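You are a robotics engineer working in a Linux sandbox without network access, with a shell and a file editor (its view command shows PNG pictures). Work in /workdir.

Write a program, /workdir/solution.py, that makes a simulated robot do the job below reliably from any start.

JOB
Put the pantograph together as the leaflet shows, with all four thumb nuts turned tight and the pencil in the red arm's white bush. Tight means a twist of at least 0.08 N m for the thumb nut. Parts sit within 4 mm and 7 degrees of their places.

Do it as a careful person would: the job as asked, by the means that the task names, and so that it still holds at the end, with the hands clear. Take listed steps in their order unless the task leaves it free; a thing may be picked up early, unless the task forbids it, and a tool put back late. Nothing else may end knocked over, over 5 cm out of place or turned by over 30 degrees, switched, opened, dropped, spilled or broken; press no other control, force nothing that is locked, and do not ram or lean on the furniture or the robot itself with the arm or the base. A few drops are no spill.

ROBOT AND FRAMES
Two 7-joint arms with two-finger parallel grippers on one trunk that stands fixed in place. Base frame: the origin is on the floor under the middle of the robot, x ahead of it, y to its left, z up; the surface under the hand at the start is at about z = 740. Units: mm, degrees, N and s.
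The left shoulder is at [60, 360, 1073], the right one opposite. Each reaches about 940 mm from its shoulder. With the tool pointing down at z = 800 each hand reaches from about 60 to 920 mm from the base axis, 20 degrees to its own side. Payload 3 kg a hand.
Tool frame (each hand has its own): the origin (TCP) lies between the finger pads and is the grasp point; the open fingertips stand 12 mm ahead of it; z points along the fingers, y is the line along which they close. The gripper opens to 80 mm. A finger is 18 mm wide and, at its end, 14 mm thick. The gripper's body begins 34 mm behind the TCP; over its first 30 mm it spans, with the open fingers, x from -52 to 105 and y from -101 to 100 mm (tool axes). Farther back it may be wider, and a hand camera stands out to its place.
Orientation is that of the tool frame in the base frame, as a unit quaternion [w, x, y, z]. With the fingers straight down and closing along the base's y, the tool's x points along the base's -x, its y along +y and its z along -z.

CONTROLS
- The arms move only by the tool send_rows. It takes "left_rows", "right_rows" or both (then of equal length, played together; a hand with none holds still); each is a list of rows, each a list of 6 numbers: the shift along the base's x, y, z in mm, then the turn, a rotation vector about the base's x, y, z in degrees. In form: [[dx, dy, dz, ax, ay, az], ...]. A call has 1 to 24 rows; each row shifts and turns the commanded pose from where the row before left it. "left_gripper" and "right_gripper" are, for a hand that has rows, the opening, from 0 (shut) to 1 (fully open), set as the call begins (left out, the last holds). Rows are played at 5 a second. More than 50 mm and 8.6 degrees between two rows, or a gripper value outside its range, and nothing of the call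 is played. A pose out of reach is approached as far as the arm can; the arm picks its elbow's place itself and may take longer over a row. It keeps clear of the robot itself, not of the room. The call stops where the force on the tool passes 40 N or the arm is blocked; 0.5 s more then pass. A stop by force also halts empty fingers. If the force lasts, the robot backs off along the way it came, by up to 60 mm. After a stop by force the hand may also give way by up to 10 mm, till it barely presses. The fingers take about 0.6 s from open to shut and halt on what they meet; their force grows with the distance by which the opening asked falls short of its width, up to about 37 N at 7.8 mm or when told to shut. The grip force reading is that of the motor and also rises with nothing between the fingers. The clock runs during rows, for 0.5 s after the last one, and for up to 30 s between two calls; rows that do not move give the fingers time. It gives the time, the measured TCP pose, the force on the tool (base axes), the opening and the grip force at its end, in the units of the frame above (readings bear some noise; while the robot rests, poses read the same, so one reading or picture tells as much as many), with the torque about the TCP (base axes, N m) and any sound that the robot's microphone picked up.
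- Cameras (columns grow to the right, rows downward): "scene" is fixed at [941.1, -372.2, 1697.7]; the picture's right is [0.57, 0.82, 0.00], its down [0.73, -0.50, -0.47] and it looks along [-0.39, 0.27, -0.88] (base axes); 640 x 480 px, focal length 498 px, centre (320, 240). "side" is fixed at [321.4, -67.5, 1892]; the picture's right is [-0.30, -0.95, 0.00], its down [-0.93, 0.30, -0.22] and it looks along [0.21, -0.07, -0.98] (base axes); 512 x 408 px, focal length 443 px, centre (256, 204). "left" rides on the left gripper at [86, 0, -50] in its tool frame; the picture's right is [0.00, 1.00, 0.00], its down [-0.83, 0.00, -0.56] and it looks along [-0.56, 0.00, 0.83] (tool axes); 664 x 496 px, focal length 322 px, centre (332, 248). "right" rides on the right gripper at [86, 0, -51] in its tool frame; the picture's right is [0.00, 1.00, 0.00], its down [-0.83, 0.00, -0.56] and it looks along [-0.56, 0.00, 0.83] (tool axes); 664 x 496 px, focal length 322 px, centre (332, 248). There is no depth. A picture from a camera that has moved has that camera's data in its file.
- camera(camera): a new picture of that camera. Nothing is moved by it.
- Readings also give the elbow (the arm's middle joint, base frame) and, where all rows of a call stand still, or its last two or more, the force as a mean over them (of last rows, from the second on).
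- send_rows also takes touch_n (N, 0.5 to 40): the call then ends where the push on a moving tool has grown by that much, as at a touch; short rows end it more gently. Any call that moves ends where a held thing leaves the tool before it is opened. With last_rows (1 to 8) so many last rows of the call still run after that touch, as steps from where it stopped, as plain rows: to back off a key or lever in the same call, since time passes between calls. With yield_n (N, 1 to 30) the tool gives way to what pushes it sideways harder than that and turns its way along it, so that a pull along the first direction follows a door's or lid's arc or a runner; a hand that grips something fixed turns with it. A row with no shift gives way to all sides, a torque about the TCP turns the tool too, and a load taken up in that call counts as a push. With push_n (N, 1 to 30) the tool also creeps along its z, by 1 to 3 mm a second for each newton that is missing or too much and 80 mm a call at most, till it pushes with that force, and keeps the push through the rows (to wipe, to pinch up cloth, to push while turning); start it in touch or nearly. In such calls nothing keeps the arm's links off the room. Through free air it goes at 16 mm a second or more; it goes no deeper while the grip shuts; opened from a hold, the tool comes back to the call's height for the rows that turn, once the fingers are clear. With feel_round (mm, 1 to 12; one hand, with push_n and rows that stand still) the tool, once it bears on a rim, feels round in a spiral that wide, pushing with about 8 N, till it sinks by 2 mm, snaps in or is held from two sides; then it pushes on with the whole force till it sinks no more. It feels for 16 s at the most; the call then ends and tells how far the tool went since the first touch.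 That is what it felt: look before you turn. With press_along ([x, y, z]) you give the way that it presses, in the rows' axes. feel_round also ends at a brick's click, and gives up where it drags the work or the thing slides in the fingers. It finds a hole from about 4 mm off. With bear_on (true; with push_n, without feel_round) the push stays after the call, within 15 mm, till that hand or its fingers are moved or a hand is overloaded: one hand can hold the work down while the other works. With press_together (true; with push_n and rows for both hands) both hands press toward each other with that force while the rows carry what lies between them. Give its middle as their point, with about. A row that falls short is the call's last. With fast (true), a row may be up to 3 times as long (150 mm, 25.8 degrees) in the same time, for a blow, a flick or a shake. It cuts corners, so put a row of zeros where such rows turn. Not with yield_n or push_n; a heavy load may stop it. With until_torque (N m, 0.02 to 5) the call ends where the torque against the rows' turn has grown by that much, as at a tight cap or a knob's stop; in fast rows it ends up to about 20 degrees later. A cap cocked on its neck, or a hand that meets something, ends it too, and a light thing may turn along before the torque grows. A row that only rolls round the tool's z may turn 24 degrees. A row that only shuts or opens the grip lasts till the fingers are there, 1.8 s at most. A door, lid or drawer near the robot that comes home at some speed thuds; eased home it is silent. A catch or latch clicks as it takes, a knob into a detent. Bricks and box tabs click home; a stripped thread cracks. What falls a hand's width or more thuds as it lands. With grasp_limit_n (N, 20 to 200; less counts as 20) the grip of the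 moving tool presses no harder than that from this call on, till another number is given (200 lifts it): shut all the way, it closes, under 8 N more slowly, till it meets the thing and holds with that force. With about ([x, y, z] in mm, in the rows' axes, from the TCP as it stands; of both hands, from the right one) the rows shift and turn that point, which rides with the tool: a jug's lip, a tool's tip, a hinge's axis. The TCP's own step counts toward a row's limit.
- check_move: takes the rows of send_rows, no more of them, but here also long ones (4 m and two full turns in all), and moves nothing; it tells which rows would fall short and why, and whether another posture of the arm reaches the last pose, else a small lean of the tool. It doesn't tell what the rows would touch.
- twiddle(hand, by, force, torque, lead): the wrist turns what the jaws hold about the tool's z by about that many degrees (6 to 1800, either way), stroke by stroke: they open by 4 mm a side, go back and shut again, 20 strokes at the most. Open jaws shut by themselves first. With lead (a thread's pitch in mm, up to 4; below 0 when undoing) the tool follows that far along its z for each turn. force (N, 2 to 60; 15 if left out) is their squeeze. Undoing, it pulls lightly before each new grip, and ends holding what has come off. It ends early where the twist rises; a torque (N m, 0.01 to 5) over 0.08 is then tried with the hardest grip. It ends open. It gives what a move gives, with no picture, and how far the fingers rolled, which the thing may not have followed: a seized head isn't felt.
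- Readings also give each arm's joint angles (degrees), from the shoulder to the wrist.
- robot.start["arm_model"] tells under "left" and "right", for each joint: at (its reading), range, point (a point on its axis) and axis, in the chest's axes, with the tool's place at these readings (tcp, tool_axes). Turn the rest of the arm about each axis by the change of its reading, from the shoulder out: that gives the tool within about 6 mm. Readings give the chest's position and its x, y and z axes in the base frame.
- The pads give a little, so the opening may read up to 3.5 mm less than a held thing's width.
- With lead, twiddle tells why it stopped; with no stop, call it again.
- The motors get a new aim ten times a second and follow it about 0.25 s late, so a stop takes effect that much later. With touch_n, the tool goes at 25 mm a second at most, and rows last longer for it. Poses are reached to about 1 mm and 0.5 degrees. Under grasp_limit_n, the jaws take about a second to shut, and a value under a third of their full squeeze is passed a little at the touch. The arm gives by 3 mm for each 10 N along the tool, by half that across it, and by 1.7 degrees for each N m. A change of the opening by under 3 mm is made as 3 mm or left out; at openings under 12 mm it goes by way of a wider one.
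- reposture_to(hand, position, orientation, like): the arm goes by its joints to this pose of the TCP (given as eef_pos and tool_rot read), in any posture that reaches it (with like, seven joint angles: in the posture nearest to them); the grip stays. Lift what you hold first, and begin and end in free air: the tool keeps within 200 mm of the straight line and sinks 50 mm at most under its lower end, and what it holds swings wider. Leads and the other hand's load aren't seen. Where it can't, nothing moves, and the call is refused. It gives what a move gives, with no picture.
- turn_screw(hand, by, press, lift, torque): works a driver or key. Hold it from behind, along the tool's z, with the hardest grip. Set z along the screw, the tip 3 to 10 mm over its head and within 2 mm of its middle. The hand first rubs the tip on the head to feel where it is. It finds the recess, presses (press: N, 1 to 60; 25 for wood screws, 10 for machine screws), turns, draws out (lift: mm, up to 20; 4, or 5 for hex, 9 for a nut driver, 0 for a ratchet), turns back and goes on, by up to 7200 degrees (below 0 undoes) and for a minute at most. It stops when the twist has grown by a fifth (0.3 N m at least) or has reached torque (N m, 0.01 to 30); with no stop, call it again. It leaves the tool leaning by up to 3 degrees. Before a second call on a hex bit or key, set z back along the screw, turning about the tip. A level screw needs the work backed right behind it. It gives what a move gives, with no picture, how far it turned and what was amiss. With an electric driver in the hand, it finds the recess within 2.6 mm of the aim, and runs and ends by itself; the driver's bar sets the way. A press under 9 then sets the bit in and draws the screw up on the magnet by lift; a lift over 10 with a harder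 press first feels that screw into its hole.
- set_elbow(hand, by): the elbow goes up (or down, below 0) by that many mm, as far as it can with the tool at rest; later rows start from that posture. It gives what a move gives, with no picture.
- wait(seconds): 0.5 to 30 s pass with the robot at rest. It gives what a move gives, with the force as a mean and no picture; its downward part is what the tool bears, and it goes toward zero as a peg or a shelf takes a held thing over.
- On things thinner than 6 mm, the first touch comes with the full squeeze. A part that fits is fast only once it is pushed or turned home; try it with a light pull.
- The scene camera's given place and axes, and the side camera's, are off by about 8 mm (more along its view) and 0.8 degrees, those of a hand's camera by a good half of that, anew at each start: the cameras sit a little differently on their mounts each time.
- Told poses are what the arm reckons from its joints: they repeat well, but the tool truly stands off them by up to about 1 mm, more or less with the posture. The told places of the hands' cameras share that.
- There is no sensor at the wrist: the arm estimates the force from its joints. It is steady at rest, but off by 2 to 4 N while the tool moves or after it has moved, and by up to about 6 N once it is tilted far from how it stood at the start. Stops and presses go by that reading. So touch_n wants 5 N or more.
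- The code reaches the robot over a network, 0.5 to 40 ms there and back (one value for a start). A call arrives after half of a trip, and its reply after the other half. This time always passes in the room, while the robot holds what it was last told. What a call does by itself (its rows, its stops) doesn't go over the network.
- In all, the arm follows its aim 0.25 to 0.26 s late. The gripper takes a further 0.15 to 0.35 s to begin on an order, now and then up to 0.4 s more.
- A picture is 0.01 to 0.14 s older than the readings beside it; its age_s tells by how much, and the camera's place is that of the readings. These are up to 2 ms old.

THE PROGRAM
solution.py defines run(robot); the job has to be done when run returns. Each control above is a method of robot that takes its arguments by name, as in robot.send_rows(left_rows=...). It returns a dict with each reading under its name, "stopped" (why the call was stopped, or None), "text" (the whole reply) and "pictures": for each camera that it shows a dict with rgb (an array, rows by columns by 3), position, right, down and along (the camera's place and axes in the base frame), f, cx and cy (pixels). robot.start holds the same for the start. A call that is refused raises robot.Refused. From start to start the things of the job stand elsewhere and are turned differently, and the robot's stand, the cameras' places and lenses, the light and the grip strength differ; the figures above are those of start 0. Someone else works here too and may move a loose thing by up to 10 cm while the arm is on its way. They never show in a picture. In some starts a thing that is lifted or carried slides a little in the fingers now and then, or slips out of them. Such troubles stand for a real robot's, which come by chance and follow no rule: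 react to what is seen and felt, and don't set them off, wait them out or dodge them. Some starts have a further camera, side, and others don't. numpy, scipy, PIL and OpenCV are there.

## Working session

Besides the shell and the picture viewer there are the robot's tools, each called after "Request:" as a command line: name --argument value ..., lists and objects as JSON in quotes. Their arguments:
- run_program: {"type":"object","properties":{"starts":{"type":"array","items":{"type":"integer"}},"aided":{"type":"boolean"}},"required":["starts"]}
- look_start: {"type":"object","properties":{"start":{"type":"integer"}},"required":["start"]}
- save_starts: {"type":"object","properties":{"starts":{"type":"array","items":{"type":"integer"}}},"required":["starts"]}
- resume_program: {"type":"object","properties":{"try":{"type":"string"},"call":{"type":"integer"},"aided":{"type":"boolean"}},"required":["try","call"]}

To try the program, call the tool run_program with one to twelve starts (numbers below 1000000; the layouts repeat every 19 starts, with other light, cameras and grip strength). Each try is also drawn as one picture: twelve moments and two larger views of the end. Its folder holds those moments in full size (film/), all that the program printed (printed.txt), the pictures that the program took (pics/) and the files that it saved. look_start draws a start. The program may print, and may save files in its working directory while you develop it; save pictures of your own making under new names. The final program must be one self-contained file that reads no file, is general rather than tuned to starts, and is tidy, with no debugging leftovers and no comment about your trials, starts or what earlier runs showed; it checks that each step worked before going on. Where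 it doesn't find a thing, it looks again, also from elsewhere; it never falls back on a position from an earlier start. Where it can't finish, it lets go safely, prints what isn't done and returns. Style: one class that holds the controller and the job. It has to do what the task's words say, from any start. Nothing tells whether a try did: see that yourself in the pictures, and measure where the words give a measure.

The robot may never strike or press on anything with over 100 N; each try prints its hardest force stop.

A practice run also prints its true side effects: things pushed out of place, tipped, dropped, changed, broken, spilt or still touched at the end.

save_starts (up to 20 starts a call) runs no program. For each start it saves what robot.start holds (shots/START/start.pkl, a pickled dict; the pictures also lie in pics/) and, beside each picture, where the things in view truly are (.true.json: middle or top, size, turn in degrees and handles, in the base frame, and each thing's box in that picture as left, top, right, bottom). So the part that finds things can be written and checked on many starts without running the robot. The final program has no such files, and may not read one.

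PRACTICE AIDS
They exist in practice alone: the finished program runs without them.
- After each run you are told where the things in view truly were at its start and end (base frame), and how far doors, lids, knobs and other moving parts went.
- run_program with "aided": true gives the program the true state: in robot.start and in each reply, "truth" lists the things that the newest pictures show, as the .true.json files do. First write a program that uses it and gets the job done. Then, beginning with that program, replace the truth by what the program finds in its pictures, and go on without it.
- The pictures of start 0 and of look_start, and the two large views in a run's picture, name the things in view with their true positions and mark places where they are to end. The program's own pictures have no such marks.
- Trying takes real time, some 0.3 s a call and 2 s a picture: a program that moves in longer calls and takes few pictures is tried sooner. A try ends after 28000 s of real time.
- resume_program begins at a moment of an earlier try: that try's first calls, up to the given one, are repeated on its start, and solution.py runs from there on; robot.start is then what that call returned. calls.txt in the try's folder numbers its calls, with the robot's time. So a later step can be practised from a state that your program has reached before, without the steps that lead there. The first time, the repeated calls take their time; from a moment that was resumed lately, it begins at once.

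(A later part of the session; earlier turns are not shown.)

```bash
cd /workdir; cat src/1_head.py src/3_motion.py
```

```text
"""Assembles the pantograph of the leaflet: studs, two layers of arms, thumb nuts, pencil.

Lengths are in mm and angles in degrees. A frame is a 4 x 4 matrix. A tool pose is the
vector [x, y, z, lean about x, lean about y, yaw]; at zero lean and yaw the fingers point
straight down and the hand camera is on the robot's side. A shape is a list of convex
parts, each a colour and its corner points; a flat part shows only on the side from which
its corners run anticlockwise.
"""
from contextlib import suppress
from itertools import product
from types import SimpleNamespace

import cv2
import numpy as np
from numpy.linalg import inv, norm
from scipy.ndimage import map_coordinates, maximum_filter
from scipy.optimize import least_squares
from scipy.spatial.transform import Rotation

# The robot.
SIDE = {"left": 1, "right": -1}
OTHER = {"left": "right", "right": "left"}
DOWN = np.diag([-1.0, 1.0, -1.0])
UP = np.array([0.0, 0.0, 1.0])
FULL_OPENING = 80.0
FINGERTIP = 12.0
CAMERA_PLACE = np.array([86.0, 0.0, -50.5])
CAMERA_AXES = Rotation.from_matrix(
    [[0.0, -0.827, -0.562], [1.0, 0.0, 0.0], [0.0, -0.562, 0.827]]).as_matrix()
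WRIST_BACK, WRIST_ASIDE, LONGEST_REACH, SHORTEST_REACH = 207.0, 88.0, 708.0, 308.0
PARKING = ((470.0, 500.0), (660.0, 540.0))
EASY_POSTURE = [-35.0, 0.0, 0.0, 135.0, 0.0, 45.0, -35.0]
HAND_BOXES = [((-24, -102, -100), (24, 102, -34)), ((-53, -19, -81), (-28, 19, -41)),
              ((64, -22, -84), (107, 22, -46)), ((-62, -98, -160), (62, 98, -108)),
              ((-58, -58, -290), (58, 58, -160))]
FINGER_BOXES = [((-9.5, 0, -8), (9.5, 14.5, 12)), ((-10, 0, -18), (10, 21, -8)),
                ((-11, 0, -34), (11, 27, -18))]

# The table and its colour: the logarithms of red over green and of green over blue.
TABLE_HEIGHT = 740.0
TABLE_TINT = np.array([-0.32, -0.035])
WORK_AREA = ((150.0, -750.0), (1100.0, 900.0))

# The board, in its own frame: origin on top of the nearest pocket, x away from the papers.
BOARD_THICKNESS = 14.0
BOARD_OUTLINE = ((-123.0, -185.0), (167.0, 185.0))
BLANK_PAPER, PICTURE = ((-116.0, -178.0), (-15.9, -5.9)), ((-107.0, 7.4), (-32.9, 112.5))
POCKETS = {"near": (0.0, 0.0), "left": (73.48, 75.0), "far": (146.97, 0.0), "right": (73.48, -75.0)}
PIVOT, BUSH, POST = (0.0, 150.0), (0.0, -150.0), (36.7, -112.5)
POCKET_HALF, POCKET_DEPTH = 8.35, 9.0

# The loose things. Studs, nuts and the pencil stand on their origins; arms lie along x.
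BLOCK_HALF, BLOCK_HEIGHT, CHAMFER, STUD_HEIGHT, PIN_RADIUS = 8.0, 21.0, 1.7, 46.0, 2.9
NUT_RADIUS, NUT_HEIGHT, NUT_BORE, THREAD_PITCH, THREAD_LENGTH = 12.4, 14.0, 3.1, 1.0, 6.5
HUB_RADIUS, HUB_HEIGHT = 7.0, 4.0
LINK, ARM_HALF, ARM_THICKNESS, ARM_END, ARM_BORE, BUSH_RADIUS = 105.0, 9.0, 7.0, 11.0, 3.4, 8.2
ARM_HOLES = {"short arm": (-LINK / 2, LINK / 2), "plain arm": (-LINK, 0.0, LINK), "red arm": (-LINK, 0.0, LINK)}
PENCIL_LENGTH, PENCIL_RADIUS, PENCIL_CONE, COLLAR_RADIUS, COLLAR = 60.0, 3.8, 12.0, 8.0, (25.4, 41.4)
HOLDER_HALF, HOLDER_HEIGHT = (47.0, 72.0), 12.0
REST_HEIGHT = 15.0
LEAFLET_HALF, LEAFLET_LENGTH, LEAFLET_SLOPE, LEAFLET_RISE = 210.0, 297.0, 62.0, 3.0


# ---------------------------------------------------------------------- geometry

def turn(vector):
    """Rotation matrix of a rotation vector."""
    return Rotation.from_rotvec(np.radians(vector)).as_matrix()


def turn_z(angle):
    return turn([0.0, 0.0, angle])


def heading(vector):
    return float(np.degrees(np.arctan2(vector[1], vector[0])))


def wrap(angle, period=360.0):
    return (angle + period / 2) % period - period / 2


def unit(vector):
    return np.asarray(vector, float) / np.maximum(norm(vector, axis=-1, keepdims=True), 1e-9)


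def ramp(value, zero, one):
    return np.clip((value - zero) / (one - zero), 0, 1)


def frame(origin=(0.0, 0.0, 0.0), axes=np.eye(3)):
    matrix = np.eye(4)
    matrix[:3, :3], matrix[:3, 3] = axes, origin
    return matrix


def carry(place, points):
    """Takes points from a frame's coordinates to those of its parent."""
    return np.asarray(points, float) @ place[:3, :3].T + place[:3, 3]


def nudged(place, step, axes=np.eye(3)):
    """Shifts a frame and turns it about its origin; the step is given along the axes."""
    return frame(place[:3, 3] + axes @ step[:3], turn(axes @ step[3:]) @ place[:3, :3])


def is_upright(place):
    return place[2, 2] > 0.7


def pose_at(point, yaw=0.0, lean=(0.0, 0.0)):
    return np.array([*point, *lean, yaw], float)


def axes_of(pose):
    return turn([pose[3], pose[4], 0.0]) @ turn_z(pose[5]) @ DOWN


def frame_of(pose):
    return frame(pose[:3], axes_of(pose))


def pose_of(tool, near_yaw):
    axis = np.cross(-UP, tool[:3, 2])
    lean = unit(axis)[:2] * np.degrees(np.arctan2(norm(axis), -tool[2, 2]))
    yaw = heading(-turn([*lean, 0.0]).T @ tool[:3, 0])
    return pose_at(tool[:3, 3], near_yaw + wrap(yaw - near_yaw), lean)


def shifted(pose, shift):
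    return pose + np.r_[shift, 0.0, 0.0, 0.0]


def brick(low, high):
    return np.array(list(product(*zip(low, high))), float)


def sheet(low, high, z):
    return np.array([[low[0], low[1], z], [high[0], low[1], z], [high[0], high[1], z], [low[0], high[1], z]], float)


def square(half, z, at=(0.0, 0.0)):
    return sheet(np.subtract(at, half), np.add(at, half), z)


def disc(radius, z, at=(0.0, 0.0)):
    angles = np.radians(np.arange(0, 360, 12))
    return np.c_[at[0] + radius * np.cos(angles), at[1] + radius * np.sin(angles), np.full(len(angles), z)]


def rod(radius, low, high, at=(0.0, 0.0)):
    return np.vstack([disc(radius, low, at), disc(radius, high, at)])


def box_surface(low, high, spacing):
    ticks = [np.linspace(a, b, int(np.ceil((b - a) / spacing)) + 1) for a, b in zip(low, high)]
    points = np.stack(np.meshgrid(*ticks), -1).reshape(-1, 3)
    return points[(np.isclose(points, low) | np.isclose(points, high)).any(1)]


def solid(place, points):
    """A brick or a rod, set in a frame."""
    low, high = points.min(0), points.max(0)
    return SimpleNamespace(centre=carry(place, (low + high) / 2), axes=place[:3, :3], half=(high - low) / 2,
                           round=len(points) > 8, corners=carry(place, points))


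def solids(kind, place):
    return [solid(place, points) for points in BODIES[kind]]


def distance_to(body, points):
    local = (points - body.centre) @ body.axes
    beyond = np.abs(local) - body.half
    if body.round:
        beyond = np.c_[norm(local[:, :2], axis=1) - body.half[0], beyond[:, 2]]
    return norm(np.maximum(beyond, 0), axis=1) + np.minimum(beyond.max(1), 0)


def arm_shape(kind, colour):
    """An arm's bar and its holes or bush."""
    half = ARM_HOLES[kind][-1] + ARM_END
    bores = [(None, disc(ARM_BORE, ARM_THICKNESS, (x, 0))) for x in ARM_HOLES[kind]]
    if kind == "red arm":
        bores[-1] = ("white", disc(BUSH_RADIUS, ARM_THICKNESS, (LINK, 0)))
    return [(colour, brick((-half, -ARM_HALF, 0), (half, ARM_HALF, ARM_THICKNESS)))] + bores


HAND_POINTS = np.vstack([box_surface(low, high, 12 if high[2] > -100 else 25) for low, high in HAND_BOXES])
FINGER_POINTS = np.vstack([box_surface(low, high, 4) for low, high in FINGER_BOXES])
FINGER_OUTLINE = np.vstack([brick(*FINGER_BOXES[0]), brick((-12, 5, -45), (12, 45, -28))])
SHAPES = {
    "stud": [("black", np.vstack([square(BLOCK_HALF - CHAMFER, 0), square(BLOCK_HALF, 2.5),
                                  square(BLOCK_HALF, BLOCK_HEIGHT)])),
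             ("grey", np.vstack([rod(PIN_RADIUS, BLOCK_HEIGHT, STUD_HEIGHT - 1), disc(2.0, STUD_HEIGHT)]))],
    "nut": [("brass", disc(NUT_RADIUS, NUT_HEIGHT)), (None, disc(NUT_BORE, NUT_HEIGHT)),
            ("brass", disc(NUT_RADIUS, HUB_HEIGHT)[::-1]), (None, disc(HUB_RADIUS, 0)[::-1]),
            (None, disc(NUT_BORE, 0)[::-1])],
    "pencil": [("wood", np.vstack([disc(1.2, 3), disc(PENCIL_RADIUS, PENCIL_CONE)])),
               ("red", rod(PENCIL_RADIUS, PENCIL_CONE, COLLAR[0])), ("brass", rod(COLLAR_RADIUS, *COLLAR)),
               ("red", rod(PENCIL_RADIUS, COLLAR[1], PENCIL_LENGTH))],
    "short arm": arm_shape("short arm", "pale"),
    "plain arm": arm_shape("plain arm", "pale"),
    "red arm": arm_shape("red arm", "red"),
    "board": [("wood", sheet(*BOARD_OUTLINE, 0)), ("white", sheet(*BLANK_PAPER, 0.5)), ("white", sheet(*PICTURE, 0.5))]
    + [(None, square(POCKET_HALF, 0, at)) for at in POCKETS.values()],
    "holder": [("wood", sheet(np.negative(HOLDER_HALF), HOLDER_HALF, HOLDER_HEIGHT))],
    "leaflet": [("white", sheet((0, -LEAFLET_HALF), (LEAFLET_LENGTH, LEAFLET_HALF), 0))],
}
BODIES = {
    "stud": [brick((-BLOCK_HALF, -BLOCK_HALF, 0), (BLOCK_HALF, BLOCK_HALF, BLOCK_HEIGHT)),
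             rod(PIN_RADIUS, BLOCK_HEIGHT, STUD_HEIGHT)],
    "nut": [rod(NUT_RADIUS, 0, NUT_HEIGHT)],
    "pencil": [rod(PENCIL_RADIUS, 0, PENCIL_LENGTH), rod(COLLAR_RADIUS, *COLLAR)],
    **{kind: [SHAPES[kind][0][1]] for kind in ARM_HOLES},
    "board": [brick((*BOARD_OUTLINE[0], -BOARD_THICKNESS), (*BOARD_OUTLINE[1], 0.5))],
    "fittings": [rod(6.5, 0, 19, POST), rod(13, 0, 12, PIVOT), rod(3, 12, 27, PIVOT),
                 brick((10, 185, -14), (34, 208, -6)), brick((10, -208, -14), (34, -185, -6))],
    "holder": [brick((*np.negative(HOLDER_HALF), 0), (*HOLDER_HALF, HOLDER_HEIGHT)),
               brick((-32, -40, 0), (32, 40, 32))],
    "wall": [brick((-1000, 0, -100), (2000, 500, 1000))],
    "leaflet": [brick((-2, -LEAFLET_HALF - 2, -70), (LEAFLET_LENGTH + 4, LEAFLET_HALF + 2, 1))],
}
LOAD_POINTS = {kind: np.vstack([box_surface(body.min(0), body.max(0), 8) for body in BODIES[kind]])
               for kind in ("stud", "nut", "pencil", *ARM_HOLES)}
ON_EDGE = frame((0, ARM_THICKNESS / 2, ARM_THICKNESS - ARM_HALF), turn([90, 0, 0]))
UPSIDE_DOWN = frame(NUT_HEIGHT * UP, turn([180, 0, 0]))

# Looking: the least scores of a thing that lies flat, has fallen, is seen again and sits in its place.
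LEAST_SCORE = {"stud": 0.5, "nut": 0.55, "pencil": 0.43, "short arm": 0.6, "plain arm": 0.6, "red arm": 0.55}
FALLEN_SCORE = {"stud": 0.42, "nut": 0.5, "pencil": 0.35, **dict.fromkeys(ARM_HOLES, 0.38)}
REFIT_SCORE = {"stud": 0.29, "nut": 0.35, "pencil": 0.25, **dict.fromkeys(ARM_HOLES, 0.5)}
SEATED_SCORE = {"stud": 0.23, "nut": 0.4, "pencil": 0.28, **dict.fromkeys(ARM_HOLES, 0.4)}

# Rounds of the survey (hand, distance ahead and aside, lean), and pairs of leans and yaws to search from.
SURVEY = [[("right", 660, 360, 0), ("right", 510, 330, 20),
           ("left", 560, 60, 12), ("left", 660, 360, 0), ("left", 510, 330, 20)],
          [("left", 680, 150, 20), ("left", 420, 150, 10), ("right", 680, 150, 20), ("right", 420, 150, 10)]]
SEARCH_ANGLES = [((15, -35), (15, 35)), ((35, 0), (0, 0)), ((20, -70), (20, 70))]
RESTING_TILTS = {"stud": (0, 20, 40, 70, 90, 110), "nut": (0, 20, 40, 65, 90, 115, 140, 160, 180),
                 "pencil": (0, 50, 70, 90, 110, 130)}

# Handling: the tool's yaws and leans, where lying things are gripped, and how things are handed over.
HOVER = 70.0
AROUND = range(0, 360, 15)
LEANS = [(0, pitch) for pitch in (0, -15, 15, -28, 28, -42, 42)] + list(product((-10, 10), (0, -15, 15)))
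LYING = {"stud": SimpleNamespace(length=STUD_HEIGHT, thick=BLOCK_HEIGHT / 2, thin=(36,), width=2 * PIN_RADIUS),
         "pencil": SimpleNamespace(length=PENCIL_LENGTH, thick=np.mean(COLLAR), thin=(53, 14), width=2 * PENCIL_RADIUS)}
HANDOVER = {"stud": SimpleNamespace(handle=37.0, width=2 * PIN_RADIUS, lean=45, yaws=(90, 90), height=135),
            "pencil": SimpleNamespace(handle=56.5, width=2 * PENCIL_RADIUS, lean=45, yaws=(90, 90), height=135),
            "nut": SimpleNamespace(handle=15.0, width=2 * NUT_RADIUS, lean=90, yaws=(-45, 45), height=180)}
STAGING = [(-66.0, -92.0), (-66.0, -45.0), (-66.0, -140.0)]  # on the blank paper, in the board's frame
SIDESTEPS = (0.0, -1.4, 1.4, 0.0)
TIGHT = 0.2  # N m
TIME_LIMIT = 6000.0  # s


# ---------------------------------------------------------------------- things

def thing_at(kind, place, score=1.0, in_depth=False):
    """A part of the pantograph; in_depth tells that its height and slant were measured, not assumed."""
    return SimpleNamespace(kind=kind, place=place, score=score, in_depth=in_depth)


def without(things, *ignored):
    return [thing for thing in things if not any(thing is other for other in ignored)]


def bodies_of(things):
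    return [body for thing in things for body in solids(thing.kind, thing.place)]


def is_on_edge(kind, place):
    return kind in ARM_HOLES and abs(place[2, 1]) > 0.7


def shape_of(kind, place):
    """A thing's shape; an arm that stands on edge is known by the narrow face on top."""
    if is_on_edge(kind, place):
        colour, corners = SHAPES[kind][0]
        return [(colour if colour == "red" else None, corners[corners[:, 1] * place[2, 1] > 0])]
    return SHAPES[kind]


def top_of(kind):
    """The upper face of an arm that lies flat."""
    corners = BODIES[kind][0]
    return sheet(corners[0], corners[-1], ARM_THICKNESS)


def lowest_of(kind, place):
    return min(body.corners[:, 2].min() for body in solids(kind, place))


def righting(kind, attitude):
    """The rotation vector that takes a thing to the nearest attitude in which it can rest."""
    axis = np.argmax(np.abs(attitude[2]))
    if kind in ("nut", "pencil") and axis != 2:
        upward = unit(UP - attitude[:, 2] * attitude[2, 2])
    else:
        upward = attitude[:, axis] * np.sign(attitude[2, axis])
    return Rotation.align_vectors([UP], [upward])[0].as_rotvec(degrees=True)


def slant(thing):
    return norm(righting(thing.kind, thing.place[:3, :3]))


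def sits_in(thing, goal):
    """Whether a thing is in a goal's seat; a nut may be anywhere on its thread."""
    seat, play = goal.seats[0], THREAD_LENGTH * (goal.kind == "nut")
    shift = (thing.place - seat)[:3, 3]
    is_square = thing.kind not in ARM_HOLES or any(thing.place[:3, 0] @ seat[:3, 0] > 0.995 for seat in goal.seats)
    return (thing.kind == goal.kind and thing.place[2, 2] > 0.97 and is_square
            and norm(shift[:2]) < 4 and -3 - play < shift[2] < 3)


def nearer_hand(point):
    return "left" if point[1] > 0 else "right"


def require(condition, trouble):
    if not condition:
        raise RuntimeError(trouble)


class PantographJob:
    """The controller of both arms and the job that they do."""

    def __init__(self, robot):
        self.robot = robot
        self.reading = robot.start
        self.troubles = (RuntimeError, robot.Refused)
        chest = np.array(robot.start["chest position"], float)
        self.shoulder = {hand: chest + robot.start["arm_model"][hand]["point"][0] for hand in SIDE}
        self.bias = {hand: [np.zeros(3)] for hand in SIDE}
        self.offset = {hand: np.zeros(3) for hand in SIDE}
        self.mount = {hand: np.eye(4) for hand in SIDE}
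        self.tint = {hand: np.ones(3) for hand in SIDE}
        self.held = {hand: None for hand in SIDE}
        self.table = TABLE_HEIGHT
        self.board = self.leaflet = self.holder = self.wall = None
        self.loose, self.fitted, self.goals = [], [], []
        self.missed, self.took_fallen = None, False
        self.plan, self.failed, self.looks, self.patience = None, [], 1, 0

    # ------------------------------------------------------------------ moving

    def pose(self, hand):
        w, x, y, z = self.reading[hand + "_tool_rot"]
        point = self.reading[hand + "_eef_pos"] + np.mean(self.bias[hand][-12:], axis=0) + self.offset[hand]
        near_yaw = heading(point - self.shoulder[hand]) + SIDE[hand] * self.reading[hand + "_joint angles"][6]
        return pose_of(frame(point, Rotation.from_quat([x, y, z, w]).as_matrix()), near_yaw)

    def pose_for(self, hand, tool):
        """The pose of a tool frame, with the yaw that lies in the wrist's range."""
        return pose_of(tool, heading(tool[:3, 3] - self.shoulder[hand]) - 45 * SIDE[hand])

    def opening(self, hand):
        return self.reading[hand + "_opening"]

    def send(self, hand, rows, opening=None, **options):
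        """Plays rows; returns why they were stopped, or None."""
        if opening is not None:
            options[hand + "_gripper"] = float(np.clip(opening / FULL_OPENING, 0, 1))
        rows = np.round(rows, 3).tolist()
        for first in range(0, len(rows), 24):
            self.reading = self.robot.send_rows(**{hand + "_rows": rows[first:first + 24]}, **options)
            if self.reading["stopped"]:
                break
        self.check_hold(hand)
        return self.reading["stopped"]

    def check_hold(self, hand):
        """Notices when the fingers have lost what they held."""
        held = self.held[hand]
        if held and self.opening(hand) < max(2.0, held.width / 2):
            self.held[hand], self.missed = None, self.pose(hand)[:3]
            raise RuntimeError(f"the {held.kind} slipped out of the fingers")

    def set_fingers(self, hand, opening):
        """Opens or shuts the fingers; a jolt may halt them, so they get up to three orders."""
        any(not self.send(hand, [np.zeros(6)], opening) for _ in range(3))

    def move(self, hand, *goals, step=36.0, **options):
        """Moves through poses in straight lines; returns why it was stopped, or None."""
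        rows, last = [], self.pose(hand)
        for goal in goals:
            change = goal - last
            count = int(np.ceil(max(norm(change[:3]) / step, norm(change[3:]) / 7.5, 1e-6)))
            path = np.linspace(last, goal, count + 1)
            rows += [np.r_[b[:3] - a[:3], Rotation.from_matrix(axes_of(b) @ axes_of(a).T).as_rotvec(degrees=True)]
                     for a, b in zip(path, path[1:])]
            last = goal
        return self.send(hand, rows + [np.zeros(6)], **options)

    def miss(self, hand, goal):
        """How far the tool is off a pose; a degree counts as two millimetres."""
        change = goal - self.pose(hand)
        return max(norm(change[:3]), 2 * norm(change[3:]))

    def settle(self, hand, goal, within=0.6):
        """Corrects the last bit that the joints' friction leaves."""
        for _ in range(4):
            if self.miss(hand, goal) < within or self.move(hand, goal, step=10):
                break
        return self.miss(hand, goal) < 3

    def strain(self, hand, pose):
        """Grows from 0 in an easy posture to 1 at the limits of reach and wrist turn."""
        along = axes_of(pose)[:, 2]
        outward = pose[:3] - WRIST_BACK * along - self.shoulder[hand]
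        reach = norm(outward - WRIST_ASIDE * unit(outward - along * (outward @ along)))
        cramp = 1 - (norm(outward) - SHORTEST_REACH) / 60
        wrist_turn = abs(SIDE[hand] * (pose[5] - heading(outward)) + 45) + 20 * max(cramp, 0)
        return max(0.0, 1 - (LONGEST_REACH - reach) / 90, cramp, 1 - (148 - wrist_turn) / 50)

    def clearance(self, hand, pose, opening, obstacles, load=None):
        """Least distance of the fingers, a load and (with a margin) the hand from the obstacles."""
        axes = axes_of(pose)
        finger = FINGER_POINTS + [0, opening / 2, 0]
        near = np.vstack([finger, finger * [1, -1, 1]] + ([] if load is None else [load])) @ axes.T + pose[:3]
        wrist = pose[:3] - WRIST_BACK * axes[:, 2]
        forearm = wrist + np.outer(np.arange(60, 361, 50), unit(self.shoulder[hand] - wrist))
        body = np.vstack([HAND_POINTS @ axes.T + pose[:3], forearm - 60 * UP,
                          forearm + 60 * np.cross(unit(forearm[1] - forearm[0]), UP),
                          forearm - 60 * np.cross(unit(forearm[1] - forearm[0]), UP)])
        least = min(60.0, body[:, 2].min() - self.table - 4, near[:, 2].min() - self.table)
        for points, margin in ((near, 0.0), (body, 4.0)):
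            low, high = points.min(0), points.max(0)
            for box in obstacles:
                extent = np.abs(box.axes) @ box.half
                if np.maximum(low - box.centre - extent, box.centre - extent - high).max() < least + margin:
                    least = min(least, distance_to(box, points).min() - margin)
        return least

    def route(self, hand, goal):
        """Poses that lead to the goal over the things on the table and clear of the leaflet and the other hand."""
        start, held = self.pose(hand), self.held[hand]
        obstacles = self.obstacles() + self.hand_solids(OTHER[hand])
        load = carry(held.grip, LOAD_POINTS[held.kind]) if held else None

        def room(pose):
            is_in_reach = self.strain(hand, pose) < 1.3
            return self.clearance(hand, pose, self.opening(hand), obstacles, load) if is_in_reach else -9.0

        wanted = min(12.0, room(start) - 1, room(goal) - 1)
        top = max(start[2], goal[2])
        best, best_room = None, min(1.0, wanted)
        for back, height in product((0, 70, 150, 260), (top, top + 45, self.table + 330)):
            way = self.detour(start, goal, back, height)
            least = np.inf
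            for a, b in zip([start] + way, way):
                count = int(max(norm((b - a)[:3]) / 20, norm((b - a)[3:]) / 10)) + 2
                least = min([least] + [room(pose) for pose in np.linspace(a, b, count)[1:]])
                if least < min(wanted, best_room):
                    break
            if least >= wanted:
                return way
            if least > best_room:
                best, best_room = way, least
        require(best is not None, f"the {hand} hand found no clear way")
        return best

    @staticmethod
    def detour(start, goal, back, height):
        """Corners of a way that rises to a height and draws back toward the robot."""
        sides = []
        for end in (start, goal):
            corners = []
            if height > end[2] + 5:
                end = shifted(end, [0, 0, height - end[2]])
                corners.append(end)
            if back and end[0] > 390:
                corners.append(shifted(end, [-min(back, end[0] - 380), 0, 0]))
            sides.append(corners)
        return sides[0] + sides[1][::-1] + [goal]

    def hand_solids(self, hand):
        tool = frame_of(self.pose(hand))
        return [solid(tool, brick(*box)) for box in HAND_BOXES + [((-10, -60, -34), (10, 60, FINGERTIP))]]

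    def elbow_swing(self, hand):
        return abs(self.reading[hand + "_joint angles"][2])

    def travel(self, hand, goal, opening=None):
        """Takes an empty hand to a pose in free air, once the other hand has made room."""
        if self.leaflet is not None:
            self.park(OTHER[hand], goal)
            if self.elbow_swing(hand) > 70:
                self.park(hand)
        self.go(hand, goal, opening)

    def go(self, hand, goal, opening=None):
        """Takes a hand to a pose in free air by a clear way, with the elbow up."""
        stopped = self.move(hand, *self.route(hand, goal), opening=opening)
        require(not stopped, f"the {hand} hand was stopped on its way")
        if 35 < self.elbow_swing(hand) < 90 and self.strain(hand, goal) < 0.7:
            self.reading = self.robot.set_elbow(hand=hand, by=200)
        require(self.settle(hand, goal, within=2.0), f"the {hand} hand did not get to its goal")

    def park(self, hand, clear_of=np.zeros(6)):
        """Takes a hand aside, and there untwists its arm if the shoulder has turned over."""
        spots = [pose_at([x, SIDE[hand] * y, self.table + 230]) for x, y in PARKING]
        parked = max(spots, key=lambda spot: min(300, norm((spot - clear_of)[:2])))
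        if self.miss(hand, parked) > 10:
            self.go(hand, parked)
        if self.elbow_swing(hand) > 50:
            with suppress(self.robot.Refused):
                self.reading = self.robot.reposture_to(hand=hand, position=self.reading[hand + "_eef_pos"],
                                                       orientation=self.reading[hand + "_tool_rot"], like=EASY_POSTURE)

    def rise(self, hand, height):
        self.move(hand, shifted(self.pose(hand), height * UP), step=15)

    def lower(self, hand, goal, step):
        """Goes down gently until it touches something; gives the height left to the goal."""
        self.move(hand, goal, step=step, touch_n=6)
        return self.pose(hand)[2] - goal[2]
```

```bash
cd /workdir; cat src/4_world.py
```

```text
    # ------------------------------------------------------------------ seeing

    def shoot(self, hand):
        """Takes a picture with a hand's camera."""
        picture = self.robot.camera(camera=hand)["pictures"][hand]
        axes = Rotation.from_matrix(np.transpose([picture["right"], picture["down"], picture["along"]]))
        told = frame(picture["position"], axes.as_matrix())
        tool = told @ inv(frame(CAMERA_PLACE, CAMERA_AXES))
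        self.bias[hand].append(tool[:3, 3] - self.reading[hand + "_eef_pos"])
        return SimpleNamespace(hand=hand, picture=picture, told=told, tool=tool, opening=self.opening(hand))

    def develop(self, shot):
        """The view of a picture, with true colours and camera place, and without the fingers."""
        picture, shift = shot.picture, frame(self.offset[shot.hand])
        told, tool = shift @ shot.told, shift @ shot.tool
        view = make_view(picture["rgb"] / self.tint[shot.hand], told @ self.mount[shot.hand], picture["f"],
                         (picture["cx"] - 0.5, picture["cy"] - 0.5), np.ones(picture["rgb"].shape[:2], np.uint8))
        finger = FINGER_OUTLINE + [0, shot.opening / 2 + 1, 0]
        view = hiding(view, [carry(tool, finger), carry(tool, finger * [1, -1, 1])])
        return altered(view, told=told, tool=tool)

    def photograph(self, hand):
        return self.develop(self.shoot(hand))

    def obstacles(self, *ignored):
        things = without(self.loose + self.fitted, *ignored)
        scenery = [("board", self.board), ("fittings", self.board), ("leaflet", self.leaflet), ("holder", self.holder),
                   ("wall", self.wall)]
        return [body for kind, place in scenery + [(thing.kind, thing.place) for thing in things]
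                if place is not None for body in solids(kind, place)]

    def level_at(self, point):
        """The height of the surface on which a thing at this point would rest."""
        for kind, place in (("board", self.board), ("holder", self.holder)):
            if place is not None:
                body = solids(kind, place)[0]
                if distance_to(body, np.array([[*point[:2], body.centre[2]]]))[0] < 0:
                    return body.centre[2] + body.half[2]
        return self.table

    def locate_board(self, views):
        above = from_above(views, self.table + BOARD_THICKNESS, 2.5)
        score, place = spot_flat(above, SHAPES["board"], self.table + BOARD_THICKNESS, range(-30, 31, 2))[0]
        self.board = place if score > 0.45 else None

    def locate_leaflet(self, views):
        """Finds the leaflet's foot on the table, then fits the leaning sheet."""
        above = from_above(views, self.table, 2.5)
        above = altered(above, seen=above.seen * table_top(above, 14))
        above = hiding(above, [carry(self.board, sheet(*BLANK_PAPER, 0))], 5)
        shape, foot = SHAPES["leaflet"], [("white", sheet((0, -LEAFLET_HALF), (40, LEAFLET_HALF), 0))]
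        matches = []
        for _, place in spot_flat(above, foot, self.table, range(-40, 41, 2), 3):
            leaning = place @ frame(LEAFLET_RISE * UP, turn([0, -LEAFLET_SLOPE, 0]))
            for guess in [align(view, shape, [leaning], 25)[1] for view in views if shows(view, place[:3, 3], -150)]:
                guess = refine(views, shape, guess, (10, 10, 0.1, 0.02, 0.05, 2), place[:3, :3], (8, 4, 2))
                matches.append((sum(match_score(view, shape, guess, 3) for view in views), guess))
        score, place = max(matches, key=lambda match: match[0], default=(0, None))
        self.leaflet = place if score > 0.5 else None

    def locate_wall(self, views):
        """The wall is where the table ends on the left."""
        above = from_above(views, self.table, 5.0)
        last_row = np.flatnonzero(table_top(above).any(1))[0]
        self.wall = frame(lift(above, np.array([0, last_row]), self.table * UP))

    def locate_holder(self, views):
        above = from_above(views, self.table + HOLDER_HEIGHT, 2.5)
        above = hiding(above, [body.corners for body in solids("board", self.board)], 0)
        score, place = spot_flat(above, SHAPES["holder"], self.table, range(0, 180, 5))[0]
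        if score > 0.55:
            self.holder = refine(views, SHAPES["holder"], place, (4, 4, 0.5, 0.1, 0.1, 3))

    def uncluttered(self, view, things):
        """The view without the leaflet, what is fixed on the board and these things."""
        bodies = solids("leaflet", self.leaflet) + solids("fittings", self.board) + bodies_of(things)
        return hiding(view, [body.corners for body in bodies])

    def unexplained(self, view):
        """The view without the things whose places are settled, and without the picture on the board."""
        view = self.uncluttered(view, self.fitted + [thing for thing in self.loose if thing.in_depth])
        return hiding(view, [carry(self.board, sheet(*PICTURE, 0))])

    def identify(self, view, colour, pixel, level):
        """The small thing on a level that best explains a patch of colour, with its score."""
        spot = lift(view, pixel, (level + 11) * UP) - 11 * UP
        if colour == "black":
            choices = [("stud", [frame(spot, turn_z(yaw)) for yaw in range(0, 90, 15)]),
                       ("stud", lying(spot + BLOCK_HALF * UP, BLOCK_HEIGHT / 2))]
        else:
            choices = [("nut", [frame(spot)]), ("nut", [frame(spot) @ UPSIDE_DOWN]),
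                       ("pencil", lying(spot + COLLAR_RADIUS * UP, np.mean(COLLAR)))]
        distance = norm(spot - view.camera[:3, 3])
        best = thing_at("nut", None, 0.0)
        for kind, places in choices:
            if best.score < 0.75:
                place = align(view, SHAPES[kind], places, int(13 * view.focal / distance) + 2)[1]
                place = refine([view], SHAPES[kind], place, (2, 2, 0.05, 0.1, 0.1, 8))
                score = score_of(view, kind, place)
                if score > best.score + 0.03 and self.level_at(middle_of(kind, place)) == level:
                    best = thing_at(kind, place, score)
        return best

    def small_things(self, view):
        """The studs, nuts and pencil that lie loose in a view."""
        clean = self.unexplained(view)
        on_table = table_top(view) | 1 - hiding(view, [solids("board", self.board)[0].corners]).seen
        found = []
        for colour in ("black", "brass"):
            for pixel, radius in blobs(clean, colour):
                ray = lift(view, pixel, self.table * UP) - view.camera[:3, 3]
                size = radius * norm(ray) / view.focal
                if on_table[int(pixel[1]), int(pixel[0])] and unit(ray)[2] < -0.5 and 3 < size < 30:
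                    levels = {self.level_at(lift(view, pixel, (self.table + height) * UP)) for height in (11, 25)}
                    found += [self.identify(clean, colour, pixel, level) for level in levels]
        return clearly_seen(view, found)

    def arms(self, view):
        """The loose arms in a view, on their rest or on the table."""
        clean = hiding(self.unexplained(view), [solids("board", self.board)[0].corners], 0)
        level = self.table + REST_HEIGHT
        above = from_above([clean], level + ARM_THICKNESS, 3.0)
        found = []
        for kind in ARM_HOLES:
            yaws = range(0, 360 if kind == "red arm" else 180, 4)
            found += [self.fit_arm(view, kind, guess) for score, guess in
                      spot_flat(above, SHAPES[kind], level, yaws, 6 if kind == "short arm" else 2) if score > 0.25]
        return clearly_seen(view, found)

    def fit_arm(self, view, kind, guess):
        """The arm that lies near a frame, with the score of its worst matching part."""
        shape, distance = SHAPES[kind], norm(guess[:3, 3] - view.camera[:3, 3])
        top = project(view, guess[:3, 3] + ARM_THICKNESS * UP)
        origins = [lift(view, top, (level + ARM_THICKNESS) * UP) - ARM_THICKNESS * UP
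                   for level in (self.table, self.table + REST_HEIGHT)]
        guesses = [frame(origin, turn_z(heading(guess[:3, 0]) + yaw)) for origin in origins for yaw in (-1.5, 0, 1.5)]
        place = align(view, shape, guesses, int(10 * view.focal / distance) + 2)[1]
        place = refine([view], shape, place, (3, 3, 0.5, 0.2, 0.2, 2), place[:3, :3])
        return thing_at(kind, place, arm_score(view, kind, place))

    def fallen(self, kind, views):
        """The things of a kind, not yet known, that two views show at any height and slant."""
        views = [self.uncluttered(view, []) for view in views]
        known = [thing for thing in self.loose + self.fitted if (thing.kind == "stud") == (kind == "stud")]
        if kind in ARM_HOLES:
            arms = [thing for thing in self.fitted if thing.kind in ARM_HOLES]
            guesses = arm_guesses(kind, self.uncluttered(views[0], arms), self.table)
        else:
            guesses = small_guesses(kind, views, self.table)
        ground = [body for name, place in (("board", self.board), ("holder", self.holder)) if place is not None
                  for body in solids(name, place)[:1]]
        found = []
        for thing in (self.rested(fit_in_depth(kind, views, frames)) for frames in guesses):
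            points = carry(thing.place, LOAD_POINTS[kind])
            if (thing.score > FALLEN_SCORE[kind] and -1 < lowest_of(kind, thing.place) - self.table < 55
                    and all(distance_to(body, points).min() > -5 for body in ground)
                    and not any(overlap(thing, other, 3.0 * (other.kind in (kind, "nut"))) for other in known)):
                found.append(thing)
        return distinct(found)[:1]

    def rested(self, thing):
        """Puts a thing that was seen about flat on a surface exactly on it."""
        kind, middle = thing.kind, middle_of(thing.kind, thing.place)
        flat = frame(middle, turn(righting(kind, thing.place[:3, :3]))) @ frame(-middle) @ thing.place
        height = lowest_of(kind, flat) - self.level_at(middle)
        is_level = slant(thing) < 18 and abs(thing.place[2, 0]) < 0.05 if kind in ARM_HOLES else slant(thing) < 9
        if is_level and abs(height) < 4:
            return altered(thing, place=frame(-height * UP) @ flat)
        return altered(thing, place=frame(np.clip(self.table - lowest_of(kind, thing.place), 0, 4) * UP) @ thing.place)

    def count(self, kind):
        return sum(thing.kind == kind for thing in self.loose)

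    def take_stock(self, view, found):
        """Brings the list of loose things up to date with those found in a view."""
        def gone(thing):
            middle = middle_of(thing.kind, thing.place)
            return shows(view, middle) and sample(view.maps["table"] * view.seen, project(view, middle[None]))[0] > 0.8

        kept = [old for old in self.loose if not gone(old) and not any(overlap(old, new) for new in found)]
        self.loose = found + kept

    def viewpoint(self, hand, target, distance, lean, yaw=0.0):
        """A safe pose with the camera aimed at a target, or as near to that as the arm gets."""
        axes = turn_z(yaw) @ turn([0, lean, 0]) @ DOWN
        ideal = pose_of(frame(target - axes @ (CAMERA_PLACE + distance * CAMERA_AXES[:, 2]), axes), yaw)
        easy, obstacles = np.array([470.0, SIDE[hand] * 250.0, ideal[2] + 60]), self.obstacles()
        for share in np.linspace(0, 1, 16):
            pose = shifted(ideal, share * (easy - ideal[:3]))
            if self.strain(hand, pose) < 0.7 and self.clearance(hand, pose, FULL_OPENING, obstacles) > 25:
                break
        return pose

    def survey(self):
        """Finds the scenery and the loose things, and calibrates the hand cameras on the board."""
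        shots = {hand: [] for hand in SIDE}
        for stations in SURVEY:
            for hand, ahead, aside, lean in stations:
                self.travel(hand, pose_at([ahead, SIDE[hand] * aside, TABLE_HEIGHT + 345], 0, (0, lean)), FULL_OPENING)
                shots[hand].append(self.shoot(hand))
            self.tint = {hand: table_tint([shot.picture["rgb"] for shot in shots[hand]]) for hand in SIDE}
            views = [self.develop(shot) for shot in shots["left"] + shots["right"]]
            self.locate_board(views)
            if self.board is not None:
                self.locate_wall(views)
                self.locate_leaflet(views)
            if self.leaflet is not None:
                break
        require(self.leaflet is not None, "the board or the leaflet was not found")
        boards = {hand: self.calibrate_camera(hand, shots[hand]) for hand in SIDE}
        self.offset = {hand: (self.board - boards[hand])[:3, 3] for hand in SIDE}
        views = {hand: [self.develop(shot) for shot in shots[hand]] for hand in SIDE}
        self.locate_leaflet(views["left"] + views["right"])
        self.locate_holder(views["left"] + views["right"])
        for view in views["left"] + views["right"]:
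            self.take_stock(view, self.small_things(view))
        for view in views["left"]:
            self.take_stock(view, self.arms(view))

    def calibrate_camera(self, hand, far_shots):
        """Finds how a hand's camera sits on its mount; gives the board's frame as that arm reckons it."""
        for distance in (220, 250, 280):
            views = []
            for lean, yaw in ((0, 0), (5, -50), (28, 0), (5, 45)):
                self.travel(hand, self.viewpoint(hand, carry(self.board, (35, 0, 0)), distance, lean, SIDE[hand] * yaw))
                views.append(self.photograph(hand))
            board, mount, error = calibrate(views, [self.develop(shot) for shot in far_shots], self.board)
            if error < 0.5:
                self.board, self.mount[hand], self.table = board, mount, board[2, 3] - BOARD_THICKNESS
                return board
        raise RuntimeError(f"the {hand} camera could not be calibrated")

    def look_for(self, kind, spot, angles):
        """Looks at a spot from two sides; tells whether that showed one more thing of a kind."""
        hand, known, views = nearer_hand(spot), self.count(kind), []
        for lean, yaw in angles:
            self.travel(hand, self.viewpoint(hand, np.r_[spot[:2], self.table], 270, lean, yaw), FULL_OPENING)
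            views.append(self.photograph(hand))
        self.loose += self.fallen(kind, views)
        for view in views:
            if self.count(kind) <= known:
                self.take_stock(view, self.arms(view) if kind in ARM_HOLES else self.small_things(view))
        return self.count(kind) > known

    def search(self, kind):
        """Looks for a thing where it was last missed and, if none of its kind is left, all over the table."""
        near, self.missed = self.missed, None
        if near is not None and self.count(kind) < sum(goal.kind == kind for goal in self.goals):
            any(self.look_for(kind, near, angles) for angles in SEARCH_ANGLES)
        if near is None:
            near = self.board[:3, 3] + [0, 300 if kind in ARM_HOLES else -200, 0]
        spots = sorted(product((330, 560, 790), (-450, -230, 0, 230, 450)), key=lambda spot: norm(spot - near[:2]))
        if not self.count(kind) and not any(self.look_for(kind, spot, angles)
                                            for angles, spot in product(SEARCH_ANGLES[:2], spots)):
            self.patience -= 3
            raise RuntimeError(f"no {kind} was found")

    def forget(self, thing):
        """Takes a thing off the list, so that it is looked for anew."""
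        if any(thing is other for other in self.loose):
            self.loose, self.missed = without(self.loose, thing), middle_of(thing.kind, thing.place)

    @staticmethod
    def refit(view, thing):
        """A thing of known height and slant as a close view shows it; a nut may lie either way up."""
        shape = shape_of(thing.kind, thing.place)
        for guess in [thing.place] + [thing.place @ UPSIDE_DOWN] * (thing.kind == "nut"):
            place = refine([view], shape, align(view, shape, [guess], 6)[1], (1, 1, 0.3, 0.5, 0.5, 1))
            if thing.kind != "nut" or not is_wrong_way(view, place):
                score = match_score(view, shape, place) / max(0.5, shown_part(view, shape, place))
                yield thing_at(thing.kind, place, score, True)

    def inspect(self, hand, thing):
        """Looks at a thing from close above; gives the things seen."""
        view, kind = self.photograph(hand), thing.kind
        self.forget(thing)
        if thing.in_depth:
            found = [seen for seen in self.refit(view, thing) if seen.score > REFIT_SCORE[kind]][:1]
        elif kind in ARM_HOLES:
            found = [arm for arm in [self.fit_arm(view, kind, thing.place)] if arm.score > LEAST_SCORE[kind]]
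        else:
            found = self.small_things(view)
        self.take_stock(view, found)
        if any(overlap(thing, new) for new in found):
            self.missed = None
        return found

    def measure_grip(self, hand, view):
        """Finds how the held thing sits in the fingers now."""
        held, axes = self.held[hand], view.tool[:3, :3]
        shape, best_score = SHAPES[held.kind], 0.12
        give = (1.5 if held.kind in ARM_HOLES else 0.15, 0.7, 1, 0.4, 1.5, 0.5)
        for slips in ([(0, 0)], product(range(-6, 13, 3), range(-36, 37, 6))):
            guesses = [view.tool @ nudged(np.eye(4), np.array([0, 0, drop, 0, pitch, 0])) @ held.grip
                       for drop, pitch in slips]
            place = refine([view], shape, align(view, shape, guesses, (4, 16), axes[:, 0])[1], give, axes)
            score = match_score(view, shape, place)
            if score > best_score + 0.08:
                held.grip, best_score = inv(view.tool) @ place, score
            if best_score > 0.55:
                break

    def sight_board(self, hand, view):
        """The board's frame as this camera sees it from here."""
        held = self.held[hand]
        bodies = solids(held.kind, view.tool @ held.grip) if held else []
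        bodies += solids("fittings", self.board) + bodies_of(self.fitted)
        return refine([hiding(view, [body.corners for body in bodies])], SHAPES["board"], self.board,
                      (0.3, 0.3, 0.15, 0.02, 0.02, 0.05), reaches=(6, 3, 2))
```

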